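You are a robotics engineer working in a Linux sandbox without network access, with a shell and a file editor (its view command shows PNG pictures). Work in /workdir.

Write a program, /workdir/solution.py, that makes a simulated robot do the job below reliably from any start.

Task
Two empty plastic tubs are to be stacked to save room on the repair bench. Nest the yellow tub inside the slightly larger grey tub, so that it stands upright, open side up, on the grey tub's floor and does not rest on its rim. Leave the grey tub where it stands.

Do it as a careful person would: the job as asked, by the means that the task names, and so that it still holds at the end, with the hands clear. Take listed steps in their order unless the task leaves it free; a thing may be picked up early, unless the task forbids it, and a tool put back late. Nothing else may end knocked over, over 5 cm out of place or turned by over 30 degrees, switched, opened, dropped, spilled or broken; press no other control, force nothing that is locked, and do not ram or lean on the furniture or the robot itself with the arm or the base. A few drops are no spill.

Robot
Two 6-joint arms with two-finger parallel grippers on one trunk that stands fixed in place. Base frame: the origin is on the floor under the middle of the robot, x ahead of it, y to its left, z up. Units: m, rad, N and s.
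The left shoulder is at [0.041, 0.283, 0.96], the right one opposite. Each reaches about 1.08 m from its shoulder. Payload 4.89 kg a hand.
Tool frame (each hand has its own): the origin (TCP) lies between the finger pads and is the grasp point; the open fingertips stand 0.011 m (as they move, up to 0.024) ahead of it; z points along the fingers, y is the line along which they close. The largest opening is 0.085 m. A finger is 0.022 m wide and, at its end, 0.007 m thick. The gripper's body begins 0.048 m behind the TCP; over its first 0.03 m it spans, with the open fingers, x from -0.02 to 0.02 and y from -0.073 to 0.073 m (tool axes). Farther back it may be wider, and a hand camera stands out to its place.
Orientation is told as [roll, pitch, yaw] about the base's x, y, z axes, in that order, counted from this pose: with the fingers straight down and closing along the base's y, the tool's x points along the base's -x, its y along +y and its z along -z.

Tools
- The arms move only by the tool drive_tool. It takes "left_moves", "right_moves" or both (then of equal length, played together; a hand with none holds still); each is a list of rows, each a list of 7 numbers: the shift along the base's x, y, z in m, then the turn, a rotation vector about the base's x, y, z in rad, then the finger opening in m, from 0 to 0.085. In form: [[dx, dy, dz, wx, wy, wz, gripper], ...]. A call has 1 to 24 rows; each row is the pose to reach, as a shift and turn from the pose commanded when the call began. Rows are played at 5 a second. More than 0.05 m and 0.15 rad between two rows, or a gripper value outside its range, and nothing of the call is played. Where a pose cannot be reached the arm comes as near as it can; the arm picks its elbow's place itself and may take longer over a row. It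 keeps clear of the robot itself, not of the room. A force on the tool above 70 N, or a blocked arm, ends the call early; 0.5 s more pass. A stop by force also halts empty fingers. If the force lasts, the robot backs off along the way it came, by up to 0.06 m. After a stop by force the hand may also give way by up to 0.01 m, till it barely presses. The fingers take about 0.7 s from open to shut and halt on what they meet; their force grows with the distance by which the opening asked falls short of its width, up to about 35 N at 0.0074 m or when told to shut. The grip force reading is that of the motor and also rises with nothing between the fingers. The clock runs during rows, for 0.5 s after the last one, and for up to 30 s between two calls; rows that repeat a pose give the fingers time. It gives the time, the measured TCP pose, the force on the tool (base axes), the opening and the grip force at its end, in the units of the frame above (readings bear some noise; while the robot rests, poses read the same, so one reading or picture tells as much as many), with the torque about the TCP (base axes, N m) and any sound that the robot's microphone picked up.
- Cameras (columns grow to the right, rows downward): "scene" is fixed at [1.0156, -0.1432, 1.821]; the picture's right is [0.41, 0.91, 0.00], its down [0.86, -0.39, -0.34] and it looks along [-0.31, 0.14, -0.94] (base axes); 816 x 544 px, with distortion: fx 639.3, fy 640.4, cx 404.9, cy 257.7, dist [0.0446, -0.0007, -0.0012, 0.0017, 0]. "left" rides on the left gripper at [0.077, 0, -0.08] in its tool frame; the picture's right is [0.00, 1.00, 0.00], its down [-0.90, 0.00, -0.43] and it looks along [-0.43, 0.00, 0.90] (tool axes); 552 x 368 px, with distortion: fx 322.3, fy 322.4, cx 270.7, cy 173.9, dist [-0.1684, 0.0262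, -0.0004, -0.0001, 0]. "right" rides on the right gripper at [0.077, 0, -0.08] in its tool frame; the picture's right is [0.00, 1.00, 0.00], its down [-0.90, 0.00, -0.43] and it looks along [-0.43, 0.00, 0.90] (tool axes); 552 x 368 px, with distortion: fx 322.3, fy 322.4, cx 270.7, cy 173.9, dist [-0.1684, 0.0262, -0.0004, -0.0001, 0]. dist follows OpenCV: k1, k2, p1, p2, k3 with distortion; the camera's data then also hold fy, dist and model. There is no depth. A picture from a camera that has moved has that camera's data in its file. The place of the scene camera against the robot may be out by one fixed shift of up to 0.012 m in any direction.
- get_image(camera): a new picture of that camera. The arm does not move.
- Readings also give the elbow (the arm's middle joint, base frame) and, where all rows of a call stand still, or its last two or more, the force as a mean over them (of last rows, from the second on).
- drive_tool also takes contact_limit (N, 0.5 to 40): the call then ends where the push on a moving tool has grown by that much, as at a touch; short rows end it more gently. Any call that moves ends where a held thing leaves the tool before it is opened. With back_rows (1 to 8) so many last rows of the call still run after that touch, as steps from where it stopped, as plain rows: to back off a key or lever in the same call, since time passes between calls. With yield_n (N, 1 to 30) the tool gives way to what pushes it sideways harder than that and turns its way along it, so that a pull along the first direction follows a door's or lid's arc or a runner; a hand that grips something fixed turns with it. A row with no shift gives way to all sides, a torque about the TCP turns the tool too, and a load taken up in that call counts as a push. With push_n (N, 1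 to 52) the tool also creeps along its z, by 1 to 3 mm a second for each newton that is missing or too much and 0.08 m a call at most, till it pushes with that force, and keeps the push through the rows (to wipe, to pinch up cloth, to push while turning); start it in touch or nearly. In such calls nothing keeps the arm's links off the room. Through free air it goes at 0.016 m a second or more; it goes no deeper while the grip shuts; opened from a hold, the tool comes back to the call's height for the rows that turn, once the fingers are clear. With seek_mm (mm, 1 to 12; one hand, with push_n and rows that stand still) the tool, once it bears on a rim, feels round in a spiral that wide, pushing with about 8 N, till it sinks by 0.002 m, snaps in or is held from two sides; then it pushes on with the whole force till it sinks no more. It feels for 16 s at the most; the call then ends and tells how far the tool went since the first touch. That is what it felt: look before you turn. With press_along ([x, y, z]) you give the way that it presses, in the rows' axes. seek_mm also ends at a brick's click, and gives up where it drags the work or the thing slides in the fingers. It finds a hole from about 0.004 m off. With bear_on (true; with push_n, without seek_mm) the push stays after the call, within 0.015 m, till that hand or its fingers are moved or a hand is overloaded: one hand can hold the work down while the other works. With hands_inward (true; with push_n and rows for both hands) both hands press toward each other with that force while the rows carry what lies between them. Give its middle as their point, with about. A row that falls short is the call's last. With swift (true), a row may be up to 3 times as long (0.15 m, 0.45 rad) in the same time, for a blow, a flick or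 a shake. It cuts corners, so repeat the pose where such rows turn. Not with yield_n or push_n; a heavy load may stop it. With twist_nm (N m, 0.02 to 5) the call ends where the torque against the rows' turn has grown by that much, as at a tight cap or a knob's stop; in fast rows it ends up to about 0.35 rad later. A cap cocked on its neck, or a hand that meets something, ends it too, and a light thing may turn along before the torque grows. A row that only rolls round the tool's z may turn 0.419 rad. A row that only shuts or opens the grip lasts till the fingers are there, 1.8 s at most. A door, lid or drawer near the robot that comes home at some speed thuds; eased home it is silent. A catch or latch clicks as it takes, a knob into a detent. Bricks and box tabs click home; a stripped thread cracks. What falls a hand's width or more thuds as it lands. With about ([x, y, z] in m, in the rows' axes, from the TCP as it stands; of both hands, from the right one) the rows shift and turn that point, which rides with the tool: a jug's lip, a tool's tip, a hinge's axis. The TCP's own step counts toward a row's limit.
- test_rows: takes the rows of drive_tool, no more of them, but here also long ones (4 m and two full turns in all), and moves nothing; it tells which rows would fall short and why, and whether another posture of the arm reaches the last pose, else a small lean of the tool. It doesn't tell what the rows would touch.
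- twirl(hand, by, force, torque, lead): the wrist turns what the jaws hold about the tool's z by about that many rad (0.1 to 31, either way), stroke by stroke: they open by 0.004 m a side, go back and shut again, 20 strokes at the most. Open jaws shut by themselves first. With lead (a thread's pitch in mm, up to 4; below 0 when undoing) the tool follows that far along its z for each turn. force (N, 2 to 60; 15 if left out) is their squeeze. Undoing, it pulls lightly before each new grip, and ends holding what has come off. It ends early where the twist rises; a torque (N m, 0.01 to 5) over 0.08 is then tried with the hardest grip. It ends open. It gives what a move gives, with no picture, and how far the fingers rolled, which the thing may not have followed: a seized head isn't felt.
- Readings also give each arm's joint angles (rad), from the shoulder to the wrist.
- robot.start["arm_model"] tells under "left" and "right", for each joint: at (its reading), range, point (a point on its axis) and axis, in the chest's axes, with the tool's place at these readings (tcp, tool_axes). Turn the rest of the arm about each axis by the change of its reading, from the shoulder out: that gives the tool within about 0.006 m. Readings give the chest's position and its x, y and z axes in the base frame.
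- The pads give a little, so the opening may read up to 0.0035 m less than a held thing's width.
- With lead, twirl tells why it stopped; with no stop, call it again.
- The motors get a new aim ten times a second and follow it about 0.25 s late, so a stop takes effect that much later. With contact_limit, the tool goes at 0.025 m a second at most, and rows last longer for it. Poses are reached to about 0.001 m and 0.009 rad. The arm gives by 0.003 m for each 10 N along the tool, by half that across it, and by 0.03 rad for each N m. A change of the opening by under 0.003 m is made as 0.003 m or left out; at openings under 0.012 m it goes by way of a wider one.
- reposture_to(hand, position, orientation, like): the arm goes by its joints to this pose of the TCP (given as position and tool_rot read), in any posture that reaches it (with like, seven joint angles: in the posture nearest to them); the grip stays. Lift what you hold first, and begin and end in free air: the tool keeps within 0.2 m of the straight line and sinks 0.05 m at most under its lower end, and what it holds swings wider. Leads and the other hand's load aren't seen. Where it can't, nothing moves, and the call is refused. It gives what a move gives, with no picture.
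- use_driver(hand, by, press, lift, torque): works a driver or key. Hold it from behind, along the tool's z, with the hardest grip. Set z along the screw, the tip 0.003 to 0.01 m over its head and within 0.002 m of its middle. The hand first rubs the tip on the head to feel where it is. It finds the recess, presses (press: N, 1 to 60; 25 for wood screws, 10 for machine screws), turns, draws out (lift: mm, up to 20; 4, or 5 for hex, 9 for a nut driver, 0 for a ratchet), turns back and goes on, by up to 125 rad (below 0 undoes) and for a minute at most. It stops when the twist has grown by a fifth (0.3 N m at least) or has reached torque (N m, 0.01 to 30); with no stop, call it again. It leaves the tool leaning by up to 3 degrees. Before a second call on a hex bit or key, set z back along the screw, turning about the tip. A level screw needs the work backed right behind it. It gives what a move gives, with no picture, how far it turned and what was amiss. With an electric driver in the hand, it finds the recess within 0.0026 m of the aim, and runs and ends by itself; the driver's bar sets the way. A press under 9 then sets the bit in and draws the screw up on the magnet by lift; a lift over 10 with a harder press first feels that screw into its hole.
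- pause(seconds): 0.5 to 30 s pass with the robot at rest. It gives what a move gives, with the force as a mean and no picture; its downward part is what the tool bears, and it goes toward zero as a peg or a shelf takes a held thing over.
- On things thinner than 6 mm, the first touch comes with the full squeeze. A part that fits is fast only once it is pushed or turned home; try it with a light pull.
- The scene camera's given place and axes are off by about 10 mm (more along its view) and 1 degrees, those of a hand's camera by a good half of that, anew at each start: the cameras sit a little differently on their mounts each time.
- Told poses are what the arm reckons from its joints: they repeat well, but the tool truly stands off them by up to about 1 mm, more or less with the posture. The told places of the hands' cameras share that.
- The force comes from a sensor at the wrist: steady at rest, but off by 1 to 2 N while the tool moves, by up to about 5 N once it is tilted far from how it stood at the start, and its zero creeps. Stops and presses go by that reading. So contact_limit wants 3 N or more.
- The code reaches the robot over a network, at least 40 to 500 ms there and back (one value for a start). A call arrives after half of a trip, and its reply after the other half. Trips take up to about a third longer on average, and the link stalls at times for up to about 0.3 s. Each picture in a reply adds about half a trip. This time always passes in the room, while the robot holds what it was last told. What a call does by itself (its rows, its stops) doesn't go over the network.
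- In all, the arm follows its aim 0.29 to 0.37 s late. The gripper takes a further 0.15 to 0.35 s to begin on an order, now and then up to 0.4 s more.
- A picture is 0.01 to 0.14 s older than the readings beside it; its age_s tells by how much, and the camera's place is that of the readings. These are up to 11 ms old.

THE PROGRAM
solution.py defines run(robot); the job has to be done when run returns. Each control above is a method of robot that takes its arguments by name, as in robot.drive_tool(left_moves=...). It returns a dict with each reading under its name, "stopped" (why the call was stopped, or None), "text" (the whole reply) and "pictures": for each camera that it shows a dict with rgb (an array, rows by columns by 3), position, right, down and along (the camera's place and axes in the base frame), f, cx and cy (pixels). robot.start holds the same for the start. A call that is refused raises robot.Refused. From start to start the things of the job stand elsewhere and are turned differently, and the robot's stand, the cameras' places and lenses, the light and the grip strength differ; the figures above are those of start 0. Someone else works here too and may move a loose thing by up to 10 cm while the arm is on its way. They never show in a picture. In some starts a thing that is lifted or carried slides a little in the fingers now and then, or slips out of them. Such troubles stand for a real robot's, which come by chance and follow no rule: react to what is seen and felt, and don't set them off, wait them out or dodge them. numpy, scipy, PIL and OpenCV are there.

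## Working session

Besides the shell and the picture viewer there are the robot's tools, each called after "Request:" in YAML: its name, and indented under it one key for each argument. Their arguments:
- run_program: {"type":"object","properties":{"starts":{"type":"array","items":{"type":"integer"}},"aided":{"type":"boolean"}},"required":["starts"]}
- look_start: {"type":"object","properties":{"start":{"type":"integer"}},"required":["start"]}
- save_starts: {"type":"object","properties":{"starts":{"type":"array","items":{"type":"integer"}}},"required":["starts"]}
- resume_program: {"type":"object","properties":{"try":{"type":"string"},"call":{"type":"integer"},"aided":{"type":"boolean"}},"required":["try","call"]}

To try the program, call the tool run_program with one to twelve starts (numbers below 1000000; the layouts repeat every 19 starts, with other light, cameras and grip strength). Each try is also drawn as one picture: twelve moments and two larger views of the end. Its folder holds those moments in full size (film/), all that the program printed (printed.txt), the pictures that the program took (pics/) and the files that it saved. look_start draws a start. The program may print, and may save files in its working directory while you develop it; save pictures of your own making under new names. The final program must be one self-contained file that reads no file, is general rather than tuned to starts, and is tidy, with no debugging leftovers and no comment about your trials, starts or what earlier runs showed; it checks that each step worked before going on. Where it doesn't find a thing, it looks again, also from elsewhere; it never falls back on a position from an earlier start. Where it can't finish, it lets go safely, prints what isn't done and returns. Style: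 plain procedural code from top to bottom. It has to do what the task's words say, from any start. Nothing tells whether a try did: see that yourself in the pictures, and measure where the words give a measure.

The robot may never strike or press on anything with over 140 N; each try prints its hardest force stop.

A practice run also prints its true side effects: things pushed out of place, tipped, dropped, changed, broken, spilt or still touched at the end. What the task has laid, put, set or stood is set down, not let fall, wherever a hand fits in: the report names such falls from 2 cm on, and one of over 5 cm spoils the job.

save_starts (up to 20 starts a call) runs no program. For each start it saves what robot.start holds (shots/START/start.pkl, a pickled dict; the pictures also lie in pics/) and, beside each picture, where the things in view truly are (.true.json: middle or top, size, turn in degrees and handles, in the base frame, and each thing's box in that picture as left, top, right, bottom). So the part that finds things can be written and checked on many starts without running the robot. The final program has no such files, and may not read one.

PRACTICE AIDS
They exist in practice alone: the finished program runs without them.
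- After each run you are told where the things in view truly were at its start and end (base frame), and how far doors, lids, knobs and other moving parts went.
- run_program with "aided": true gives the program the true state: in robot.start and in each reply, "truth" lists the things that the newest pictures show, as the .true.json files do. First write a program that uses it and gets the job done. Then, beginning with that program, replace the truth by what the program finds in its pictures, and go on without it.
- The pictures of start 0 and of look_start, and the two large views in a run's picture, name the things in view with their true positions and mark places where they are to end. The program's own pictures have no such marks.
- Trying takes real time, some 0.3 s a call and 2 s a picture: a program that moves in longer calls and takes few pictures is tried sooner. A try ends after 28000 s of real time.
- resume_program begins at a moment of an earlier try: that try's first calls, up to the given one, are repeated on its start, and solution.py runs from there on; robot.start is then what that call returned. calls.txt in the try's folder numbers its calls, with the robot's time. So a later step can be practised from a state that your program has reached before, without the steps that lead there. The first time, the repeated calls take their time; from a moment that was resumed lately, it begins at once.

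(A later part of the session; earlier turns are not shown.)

Request:
run_program:
  starts: [123,124,125,126,127,128,129,130,131,132,133,134]

```text
start 123: the program ran to its end; ended at 44 s after 27 calls; force stops 0; side effects: none; picture: runs/015_start123/film.png
truly, at the start (base frame, m): frets tub middle [0.824, -0.01, 0.925], turned 173.0 degrees; scrap tape tub top [0.87, -0.289, 0.883], turned -180.0 degrees; scrap tape tub middle [0.87, -0.289, 0.92], turned -180.0 degrees
truly, at the end (base frame, m): frets tub middle [0.87, -0.289, 0.929], turned 178.0 degrees; scrap tape tub top [0.87, -0.289, 0.883], turned 180.0 degrees
Done: the yellow tub stands on the grey tub's floor.

start 124: the program ran to its end; ended at 37 s after 27 calls; force stops 0; side effects: none; picture: runs/015_start124/film.png
truly, at the start (base frame, m): frets tub middle [0.708, 0.078, 0.925], turned 2.0 degrees; scrap tape tub top [0.68, -0.17, 0.883], turned 180.0 degrees; scrap tape tub middle [0.68, -0.17, 0.92], turned 180.0 degrees; marking tape roll middle [0.98, 0.08, 0.892], turned 180.0 degrees
truly, at the end (base frame, m): frets tub middle [0.68, -0.169, 0.929], turned 0.0 degrees; scrap tape tub top [0.68, -0.17, 0.883], turned 180.0 degrees
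Done: the yellow tub stands on the grey tub's floor.

start 125: the program ran to its end; ended at 85 s after 49 calls; force stops 0; side effects: none; picture: runs/015_start125/film.png
truly, at the start (base frame, m): frets tub middle [0.75, 0.248, 0.925], turned 172.0 degrees; scrap tape tub top [0.82, -0.267, 0.883], turned 180.0 degrees; scrap tape tub middle [0.82, -0.267, 0.92], turned 180.0 degrees; valve tester power switch middle [0.814, 0.495, 0.965], turned to -7.0 degrees (shut -7.0, open 7.0); amplifier valve middle [0.692, 0.546, 0.895], turned -88.0 degrees; valve tester test key middle [0.81, 0.57, 0.963], slid to -0.0 (shut 0.0, open 0.003)
truly, at the end (base frame, m): frets tub middle [0.818, -0.268, 0.929], turned -180.0 degrees; scrap tape tub top [0.82, -0.267, 0.883], turned 180.0 degrees
truly, parts that move: valve tester power switch turns from -7 (shut) to 7 (open) degrees: -7 at the start, -7 to -7 on the way, -7 at the end; valve tester test key slides from 0 (shut) to 3 (open) mm: -0 at the start, -0 to -0 on the way, -0 at the end; valve tester heater v selector turns from 0 (shut) to 150 (open) degrees: 0 at the start, 0 to 0 on the way, 0 at the end
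Looking again: the tub slipped out of the fingers.
Done: the yellow tub stands on the grey tub's floor.

start 126: the program ran to its end; ended at 50 s after 28 calls; force stops 0; side effects: none; picture: runs/015_start126/film.png
truly, at the start (base frame, m): frets tub middle [0.855, 0.068, 0.925], turned -36.0 degrees; scrap tape tub top [0.783, -0.22, 0.883], turned 180.0 degrees; scrap tape tub middle [0.783, -0.22, 0.92], turned 180.0 degrees
truly, at the end (base frame, m): frets tub middle [0.784, -0.221, 0.929], turned 0.0 degrees; scrap tape tub top [0.783, -0.22, 0.883], turned 180.0 degrees
truly, parts that move: valve tester power switch turns from -7 (shut) to 7 (open) degrees: -7 at the start, -7 to -7 on the way, -7 at the end; valve tester test key slides from 0 (shut) to 3 (open) mm: -0 at the start, -0 to -0 on the way, -0 at the end; polish spray trigger turns from 0 (shut) to 20 (open) degrees: -0 at the start, -0 to -0 on the way, -0 at the end
Done: the yellow tub stands on the grey tub's floor.

start 127: the program ran to its end; ended at 104 s after 52 calls; force stops 0; side effects: none; picture: runs/015_start127/film.png
truly, at the start (base frame, m): frets tub middle [0.947, 0.139, 0.925], turned -85.0 degrees; scrap tape tub top [0.82, -0.283, 0.883], turned 180.0 degrees; scrap tape tub middle [0.82, -0.283, 0.92], turned 180.0 degrees
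truly, at the end (base frame, m): frets tub middle [0.82, -0.285, 0.929], turned -180.0 degrees; scrap tape tub top [0.82, -0.283, 0.883], turned 180.0 degrees
truly, parts that move: valve tester power switch turns from -7 (shut) to 7 (open) degrees: -7 at the start, -7 to -7 on the way, -7 at the end; valve tester test key slides from 0 (shut) to 3 (open) mm: -0 at the start, -0 to -0 on the way, -0 at the end; valve tester heater v selector turns from 0 (shut) to 150 (open) degrees: 0 at the start, 0 to 0 on the way, 0 at the end; polish spray trigger turns from 0 (shut) to 20 (open) degrees: -0 at the start, -0 to -0 on the way, -0 at the end
Done: the yellow tub stands on the grey tub's floor.

start 128: the program ran to its end; ended at 39 s after 27 calls; force stops 0; side effects: none; picture: runs/015_start128/film.png
truly, at the start (base frame, m): frets tub middle [0.79, 0.068, 0.925], turned 175.0 degrees; scrap tape tub top [0.87, -0.162, 0.883], turned -180.0 degrees
truly, at the end (base frame, m): frets tub middle [0.871, -0.161, 0.929], turned 180.0 degrees; scrap tape tub top [0.87, -0.162, 0.883], turned -180.0 degrees
Done: the yellow tub stands on the grey tub's floor.

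start 129: the program ran to its end; ended at 44 s after 27 calls; force stops 0; side effects: none; picture: runs/015_start129/film.png
truly, at the start (base frame, m): frets tub middle [0.888, -0.023, 0.925], turned -101.0 degrees; scrap tape tub top [0.82, -0.278, 0.883], turned -180.0 degrees; scrap tape tub middle [0.82, -0.278, 0.92], turned -180.0 degrees; valve tester power switch middle [0.814, 0.545, 0.965], turned to -7.0 degrees (shut -7.0, open 7.0); amplifier valve middle [0.692, 0.596, 0.895], turned -88.0 degrees
truly, at the end (base frame, m): frets tub middle [0.821, -0.28, 0.929], turned 180.0 degrees; scrap tape tub top [0.82, -0.278, 0.883], turned 180.0 degrees
truly, parts that move: valve tester power switch turns from -7 (shut) to 7 (open) degrees: -7 at the start, -7 to -7 on the way, -7 at the end; polish spray trigger turns from 0 (shut) to 20 (open) degrees: -0 at the start, -0 to -0 on the way, -0 at the end
Done: the yellow tub stands on the grey tub's floor.

start 130: the program ran to its end; ended at 85 s after 46 calls; force stops 0; side effects: none; picture: runs/015_start130/film.png
truly, at the start (base frame, m): frets tub middle [0.751, 0.153, 0.925], turned -155.0 degrees; scrap tape tub top [0.82, -0.238, 0.883], turned 180.0 degrees; scrap tape tub middle [0.82, -0.238, 0.92], turned 180.0 degrees
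truly, at the end (base frame, m): frets tub middle [0.82, -0.238, 0.929], turned 180.0 degrees; scrap tape tub top [0.82, -0.238, 0.883], turned 180.0 degrees
truly, parts that move: valve tester power switch turns from -7 (shut) to 7 (open) degrees: -7 at the start, -7 to -7 on the way, -7 at the end; valve tester test key slides from 0 (shut) to 3 (open) mm: -0 at the start, -0 to -0 on the way, -0 at the end
Looking again: the tub slipped out of the fingers.
Done: the yellow tub stands on the grey tub's floor.

start 131: the program ran to its end; ended at 50 s after 28 calls; force stops 0; side effects: none; picture: runs/015_start131/film.png
truly, at the start (base frame, m): frets tub middle [0.722, 0.08, 0.925], turned 67.0 degrees; scrap tape tub top [0.692, -0.22, 0.883], turned 180.0 degrees; scrap tape tub middle [0.692, -0.22, 0.92], turned 180.0 degrees
truly, at the end (base frame, m): frets tub middle [0.692, -0.22, 0.929], turned 0.0 degrees; scrap tape tub top [0.692, -0.22, 0.883], turned 180.0 degrees
truly, parts that move: valve tester test key slides from 0 (shut) to 3 (open) mm: -0 at the start, -0 to -0 on the way, -0 at the end
Done: the yellow tub stands on the grey tub's floor.

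start 132: the program ran to its end; ended at 74 s after 45 calls; force stops 0; side effects: none; picture: runs/015_start132/film.png
truly, at the start (base frame, m): frets tub middle [0.802, 0.356, 0.925], turned -154.0 degrees; scrap tape tub top [0.706, -0.12, 0.883], turned -180.0 degrees; scrap tape tub middle [0.706, -0.12, 0.92], turned -180.0 degrees; valve tester power switch middle [0.814, 0.595, 0.965], turned to -7.0 degrees (shut -7.0, open 7.0); amplifier valve middle [0.692, 0.646, 0.895], turned -88.0 degrees
truly, at the end (base frame, m): frets tub middle [0.707, -0.122, 0.929], turned -180.0 degrees; scrap tape tub top [0.706, -0.12, 0.883], turned -180.0 degrees
truly, parts that move: valve tester power switch turns from -7 (shut) to 7 (open) degrees: -7 at the start, -7 to -7 on the way, -7 at the end; valve tester test key slides from 0 (shut) to 3 (open) mm: -0 at the start, -0 to -0 on the way, -0 at the end; valve tester heater v selector turns from 0 (shut) to 150 (open) degrees: 0 at the start, 0 to 0 on the way, 0 at the end; polish spray trigger turns from 0 (shut) to 20 (open) degrees: -0 at the start, -0 to -0 on the way, -0 at the end
Looking again: the tub slipped out of the fingers.
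Done: the yellow tub stands on the grey tub's floor.

start 133: the program ran to its end; ended at 91 s after 53 calls; force stops 0; side effects: none; picture: runs/015_start133/film.png
truly, at the start (base frame, m): frets tub middle [0.91, 0.106, 0.925], turned -28.0 degrees; scrap tape tub top [0.873, -0.22, 0.883], turned 180.0 degrees; valve tester power switch middle [0.814, 0.495, 0.965], turned to -7.0 degrees (shut -7.0, open 7.0); amplifier valve middle [0.692, 0.546, 0.895], turned -88.0 degrees; valve tester test key middle [0.81, 0.57, 0.963], slid to -0.0 (shut 0.0, open 0.003); valve tester middle [0.87, 0.59, 0.921], turned -90.0 degrees; amplifier valve middle [0.691, 0.641, 0.895], turned 83.0 degrees; valve tester heater v selector middle [0.808, 0.665, 0.969], turned to 0.0 degrees (shut 0.0, open 150.0)
truly, at the end (base frame, m): frets tub middle [0.874, -0.22, 0.929], turned 0.0 degrees; scrap tape tub top [0.873, -0.22, 0.883], turned 180.0 degrees
truly, parts that move: valve tester power switch turns from -7 (shut) to 7 (open) degrees: -7 at the start, -7 to -7 on the way, -7 at the end; valve tester test key slides from 0 (shut) to 3 (open) mm: -0 at the start, -0 to -0 on the way, -0 at the end; valve tester heater v selector turns from 0 (shut) to 150 (open) degrees: 0 at the start, 0 to 0 on the way, 0 at the end; polish spray trigger turns from 0 (shut) to 20 (open) degrees: -0 at the start, -0 to -0 on the way, -0 at the end
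Done: the yellow tub stands on the grey tub's floor.

start 134: the program ran to its end; ended at 48 s after 28 calls; force stops 0; side effects: none; picture: runs/015_start134/film.png
truly, at the start (base frame, m): frets tub middle [0.781, 0.252, 0.925], turned 150.0 degrees; scrap tape tub top [0.82, -0.096, 0.883], turned 180.0 degrees; scrap tape tub middle [0.82, -0.096, 0.92], turned 180.0 degrees
truly, at the end (base frame, m): frets tub middle [0.821, -0.096, 0.929], turned -179.0 degrees; scrap tape tub top [0.82, -0.096, 0.883], turned 180.0 degrees
truly, parts that move: valve tester power switch turns from -7 (shut) to 7 (open) degrees: -7 at the start, -7 to -7 on the way, -7 at the end; valve tester test key slides from 0 (shut) to 3 (open) mm: -0 at the start, -0 to -0 on the way, -0 at the end; valve tester heater v selector turns from 0 (shut) to 150 (open) degrees: 0 at the start, 0 to 0 on the way, 0 at the end
Done: the yellow tub stands on the grey tub's floor.
```

Request:
run_program:
  starts: [135,136,137,138,139,140,141,142,143,144,145,146]

```text
start 135: the program ran to its end; ended at 93 s after 50 calls; force stops 0; side effects: none; picture: runs/016_start135/film.png
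truly, at the start (base frame, m): frets tub middle [0.802, 0.309, 0.925], turned -73.0 degrees; scrap tape tub top [0.82, -0.223, 0.883], turned 180.0 degrees; valve tester power switch middle [0.814, 0.545, 0.965], turned to -7.0 degrees (shut -7.0, open 7.0); scrap tape tub middle [0.82, -0.223, 0.92], turned 180.0 degrees; amplifier valve middle [0.692, 0.596, 0.895], turned -88.0 degrees; valve tester test key middle [0.81, 0.62, 0.963], slid to -0.0 (shut 0.0, open 0.003)
truly, at the end (base frame, m): frets tub middle [0.82, -0.223, 0.929], turned -180.0 degrees; scrap tape tub top [0.82, -0.223, 0.883], turned 180.0 degrees
truly, parts that move: valve tester power switch turns from -7 (shut) to 7 (open) degrees: -7 at the start, -7 to -7 on the way, -7 at the end; valve tester test key slides from 0 (shut) to 3 (open) mm: -0 at the start, -0 to -0 on the way, -0 at the end; valve tester heater v selector turns from 0 (shut) to 150 (open) degrees: 0 at the start, 0 to 0 on the way, 0 at the end; polish spray trigger turns from 0 (shut) to 20 (open) degrees: -0 at the start, -0 to -0 on the way, -0 at the end
Done: the yellow tub stands on the grey tub's floor.

start 136: the program ran to its end; ended at 96 s after 52 calls; force stops 0; side effects: none; picture: runs/016_start136/film.png
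truly, at the start (base frame, m): frets tub middle [0.912, 0.075, 0.925], turned 141.0 degrees; scrap tape tub top [0.82, -0.309, 0.883], turned -180.0 degrees; scrap tape tub middle [0.82, -0.309, 0.92], turned -180.0 degrees
truly, at the end (base frame, m): frets tub middle [0.819, -0.31, 0.929], turned 180.0 degrees; scrap tape tub top [0.82, -0.309, 0.883], turned -180.0 degrees
truly, parts that move: polish spray trigger turns from 0 (shut) to 20 (open) degrees: -0 at the start, -0 to -0 on the way, -0 at the end
Done: the yellow tub stands on the grey tub's floor.

start 137: the program ran to its end; ended at 75 s after 50 calls; force stops 0; side effects: none; picture: runs/016_start137/film.png
truly, at the start (base frame, m): frets tub middle [0.922, 0.278, 0.925], turned -92.0 degrees; scrap tape tub top [0.863, -0.17, 0.883], turned 180.0 degrees; amplifier valve middle [0.692, 0.596, 0.895], turned -88.0 degrees; amplifier valve middle [0.691, 0.691, 0.895], turned 83.0 degrees; scrap tape tub middle [0.863, -0.17, 0.92], turned 180.0 degrees
truly, at the end (base frame, m): frets tub middle [0.865, -0.171, 0.929], turned -180.0 degrees; scrap tape tub top [0.863, -0.17, 0.883], turned 180.0 degrees
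truly, parts that move: valve tester power switch turns from -7 (shut) to 7 (open) degrees: -7 at the start, -7 to -7 on the way, -7 at the end; valve tester test key slides from 0 (shut) to 3 (open) mm: -0 at the start, -0 to -0 on the way, -0 at the end; valve tester heater v selector turns from 0 (shut) to 150 (open) degrees: 0 at the start, 0 to 0 on the way, 0 at the end; polish spray trigger turns from 0 (shut) to 20 (open) degrees: -0 at the start, -0 to -0 on the way, -0 at the end
Done: the yellow tub stands on the grey tub's floor.

start 138: the program ran to its end; ended at 155 s after 94 calls; force stops 0; side effects: none; picture: runs/016_start138/film.png
truly, at the start (base frame, m): frets tub middle [0.879, 0.081, 0.925], turned 137.0 degrees; scrap tape tub top [0.82, -0.247, 0.883], turned 180.0 degrees; scrap tape tub middle [0.82, -0.247, 0.92], turned 180.0 degrees
truly, at the end (base frame, m): frets tub middle [0.82, -0.248, 0.929], turned -180.0 degrees; scrap tape tub top [0.82, -0.247, 0.883], turned 180.0 degrees
truly, parts that move: valve tester power switch turns from -7 (shut) to 7 (open) degrees: -7 at the start, -7 to -7 on the way, -7 at the end; valve tester test key slides from 0 (shut) to 3 (open) mm: -0 at the start, -0 to -0 on the way, -0 at the end; polish spray trigger turns from 0 (shut) to 20 (open) degrees: -0 at the start, -0 to -0 on the way, -0 at the end; valve tester heater v selector turns from 0 (shut) to 150 (open) degrees: 0 at the start, 0 to 0 on the way, 0 at the end
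Looking again: the tub slipped out of the fingers.
Looking again: the tub slipped out of the fingers.
Looking again: the tub slipped out of the fingers.
Done: the yellow tub stands on the grey tub's floor.

start 139: the program ran to its end; ended at 46 s after 32 calls; force stops 0; side effects: none; picture: runs/016_start139/film.png
truly, at the start (base frame, m): frets tub middle [0.748, 0.201, 0.925], turned -86.0 degrees; scrap tape tub top [0.687, -0.12, 0.883], turned 180.0 degrees; scrap tape tub middle [0.687, -0.12, 0.92], turned 180.0 degrees; valve tester power switch middle [0.814, 0.595, 0.965], turned to -7.0 degrees (shut -7.0, open 7.0)
truly, at the end (base frame, m): frets tub middle [0.687, -0.119, 0.929], turned 0.0 degrees; scrap tape tub top [0.687, -0.12, 0.883], turned 180.0 degrees
truly, parts that move: valve tester power switch turns from -7 (shut) to 7 (open) degrees: -7 at the start, -7 to -7 on the way, -7 at the end; valve tester test key slides from 0 (shut) to 3 (open) mm: -0 at the start, -0 to -0 on the way, -0 at the end; polish spray trigger turns from 0 (shut) to 20 (open) degrees: -0 at the start, -0 to -0 on the way, -0 at the end
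Done: the yellow tub stands on the grey tub's floor.

start 140: the program ran to its end; ended at 58 s after 29 calls; force stops 0; side effects: none; picture: runs/016_start140/film.png
truly, at the start (base frame, m): frets tub middle [0.697, 0.351, 0.925], turned 22.0 degrees; scrap tape tub top [0.82, -0.129, 0.883], turned -180.0 degrees; valve tester power switch middle [0.814, 0.545, 0.965], turned to -7.0 degrees (shut -7.0, open 7.0); amplifier valve middle [0.692, 0.596, 0.895], turned -88.0 degrees; valve tester test key middle [0.81, 0.62, 0.963], slid to -0.0 (shut 0.0, open 0.003); scrap tape tub middle [0.82, -0.129, 0.92], turned -180.0 degrees; amplifier valve middle [0.691, 0.691, 0.895], turned 83.0 degrees; valve tester heater v selector middle [0.808, 0.715, 0.969], turned to 0.0 degrees (shut 0.0, open 150.0); valve tester middle [0.87, 0.64, 0.921], turned -90.0 degrees
truly, at the end (base frame, m): frets tub middle [0.82, -0.13, 0.929], turned 0.0 degrees; scrap tape tub top [0.82, -0.129, 0.883], turned -180.0 degrees
truly, parts that move: valve tester power switch turns from -7 (shut) to 7 (open) degrees: -7 at the start, -7 to -7 on the way, -7 at the end; valve tester test key slides from 0 (shut) to 3 (open) mm: -0 at the start, -0 to -0 on the way, -0 at the end; valve tester heater v selector turns from 0 (shut) to 150 (open) degrees: 0 at the start, 0 to 0 on the way, 0 at the end
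Done: the yellow tub stands on the grey tub's floor.

start 141: the program ran to its end; ended at 51 s after 27 calls; force stops 0; side effects: none; picture: runs/016_start141/film.png
truly, at the start (base frame, m): frets tub middle [0.784, 0.101, 0.925], turned 39.0 degrees; scrap tape tub top [0.87, -0.225, 0.883], turned -180.0 degrees; scrap tape tub middle [0.87, -0.225, 0.92], turned -180.0 degrees
truly, at the end (base frame, m): frets tub middle [0.869, -0.226, 0.929], turned -1.0 degrees; scrap tape tub top [0.87, -0.225, 0.883], turned 180.0 degrees
Done: the yellow tub stands on the grey tub's floor.

start 142: the program ran to its end; ended at 43 s after 27 calls; force stops 0; side effects: none; picture: runs/016_start142/film.png
truly, at the start (base frame, m): frets tub middle [0.824, -0.01, 0.925], turned 173.0 degrees; scrap tape tub top [0.87, -0.289, 0.883], turned 180.0 degrees; scrap tape tub middle [0.87, -0.289, 0.92], turned 180.0 degrees
truly, at the end (base frame, m): frets tub middle [0.87, -0.29, 0.929], turned 179.0 degrees; scrap tape tub top [0.87, -0.289, 0.883], turned 180.0 degrees
truly, parts that move: valve tester power switch turns from -7 (shut) to 7 (open) degrees: -7 at the start, -7 to -7 on the way, -7 at the end
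Done: the yellow tub stands on the grey tub's floor.

start 143: the program ran to its end; ended at 47 s after 27 calls; force stops 0; side effects: none; picture: runs/016_start143/film.png
truly, at the start (base frame, m): frets tub middle [0.708, 0.078, 0.925], turned 2.0 degrees; scrap tape tub top [0.68, -0.17, 0.883], turned 180.0 degrees; scrap tape tub middle [0.68, -0.17, 0.92], turned 180.0 degrees
truly, at the end (base frame, m): frets tub middle [0.68, -0.169, 0.929], turned 0.0 degrees; scrap tape tub top [0.68, -0.17, 0.883], turned 180.0 degrees
truly, parts that move: valve tester power switch turns from -7 (shut) to 7 (open) degrees: -7 at the start, -7 to -7 on the way, -7 at the end
Done: the yellow tub stands on the grey tub's floor.

start 144: the program ran to its end; ended at 83 s after 49 calls; force stops 0; side effects: none; picture: runs/016_start144/film.png
truly, at the start (base frame, m): frets tub middle [0.75, 0.248, 0.925], turned 172.0 degrees; scrap tape tub top [0.82, -0.267, 0.883], turned 180.0 degrees; valve tester power switch middle [0.814, 0.495, 0.965], turned to -7.0 degrees (shut -7.0, open 7.0); scrap tape tub middle [0.82, -0.267, 0.92], turned 180.0 degrees; amplifier valve middle [0.692, 0.546, 0.895], turned -88.0 degrees; valve tester test key middle [0.81, 0.57, 0.963], slid to -0.0 (shut 0.0, open 0.003); amplifier valve middle [0.691, 0.641, 0.895], turned 83.0 degrees
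truly, at the end (base frame, m): frets tub middle [0.821, -0.267, 0.929], turned -180.0 degrees; scrap tape tub top [0.82, -0.267, 0.883], turned 180.0 degrees
truly, parts that move: valve tester power switch turns from -7 (shut) to 7 (open) degrees: -7 at the start, -7 to -7 on the way, -7 at the end; valve tester test key slides from 0 (shut) to 3 (open) mm: -0 at the start, -0 to -0 on the way, -0 at the end; valve tester heater v selector turns from 0 (shut) to 150 (open) degrees: 0 at the start, 0 to 0 on the way, 0 at the end
Looking again: the tub slipped out of the fingers.
Done: the yellow tub stands on the grey tub's floor.

start 145: the program ran to its end; ended at 48 s after 28 calls; force stops 0; side effects: none; picture: runs/016_start145/film.png
truly, at the start (base frame, m): frets tub middle [0.855, 0.068, 0.925], turned -36.0 degrees; scrap tape tub top [0.783, -0.22, 0.883], turned 180.0 degrees; scrap tape tub middle [0.783, -0.22, 0.92], turned 180.0 degrees
truly, at the end (base frame, m): frets tub middle [0.783, -0.221, 0.929], turned 0.0 degrees; scrap tape tub top [0.783, -0.22, 0.883], turned 180.0 degrees
truly, parts that move: valve tester test key slides from 0 (shut) to 3 (open) mm: -0 at the start, -0 to -0 on the way, -0 at the end; polish spray trigger turns from 0 (shut) to 20 (open) degrees: -0 at the start, -0 to -0 on the way, -0 at the end
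Done: the yellow tub stands on the grey tub's floor.

start 146: the program ran to its end; ended at 94 s after 52 calls; force stops 0; side effects: none; picture: runs/016_start146/film.png
truly, at the start (base frame, m): frets tub middle [0.947, 0.139, 0.925], turned -85.0 degrees; scrap tape tub top [0.82, -0.283, 0.883], turned 180.0 degrees; scrap tape tub middle [0.82, -0.283, 0.92], turned 180.0 degrees; amplifier valve middle [0.692, 0.546, 0.895], turned -88.0 degrees
truly, at the end (base frame, m): frets tub middle [0.819, -0.283, 0.929], turned 180.0 degrees; scrap tape tub top [0.82, -0.283, 0.883], turned 180.0 degrees
truly, parts that move: valve tester heater v selector turns from 0 (shut) to 150 (open) degrees: 0 at the start, 0 to 0 on the way, 0 at the end; valve tester test key slides from 0 (shut) to 3 (open) mm: -0 at the start, -0 to -0 on the way, -0 at the end; polish spray trigger turns from 0 (shut) to 20 (open) degrees: -0 at the start, -0 to -0 on the way, -0 at the end; valve tester power switch turns from -7 (shut) to 7 (open) degrees: -7 at the start, -7 to -7 on the way, -7 at the end
Done: the yellow tub stands on the grey tub's floor.
```

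View /workdir/runs/015_start130/film.png

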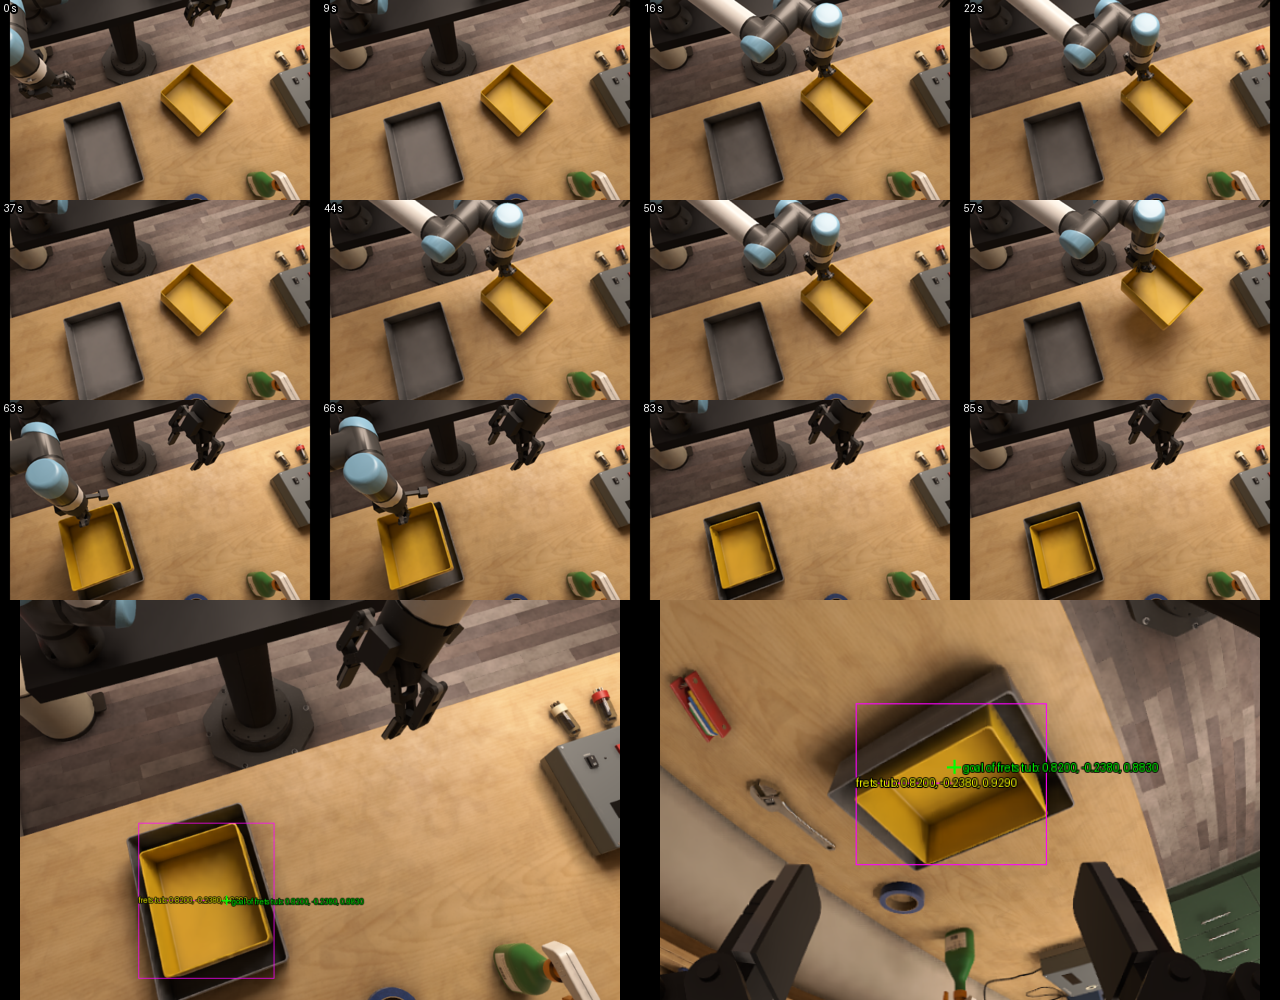

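```bash
cd /workdir && cmp solution.py runs/016_start146/solution.py && cmp solution.py runs/015_start123/solution.py && echo "same file as tested"; grep -nE "open\(|pickle|truth|practice|TODO" solution.py; wc -l solution.py; grep -c Looking runs/01[56]_*/printed.txt | grep -v ':0'; cat runs/01[56]_*/printed.txt | sort | uniq -c
```

```text
same file as tested
766 solution.py
runs/015_start125/printed.txt:1
runs/015_start130/printed.txt:1
runs/015_start132/printed.txt:1
runs/016_start138/printed.txt:3
runs/016_start144/printed.txt:1
     24 Done: the yellow tub stands on the grey tub's floor.
      7 Looking again: the tub slipped out of the fingers.
```

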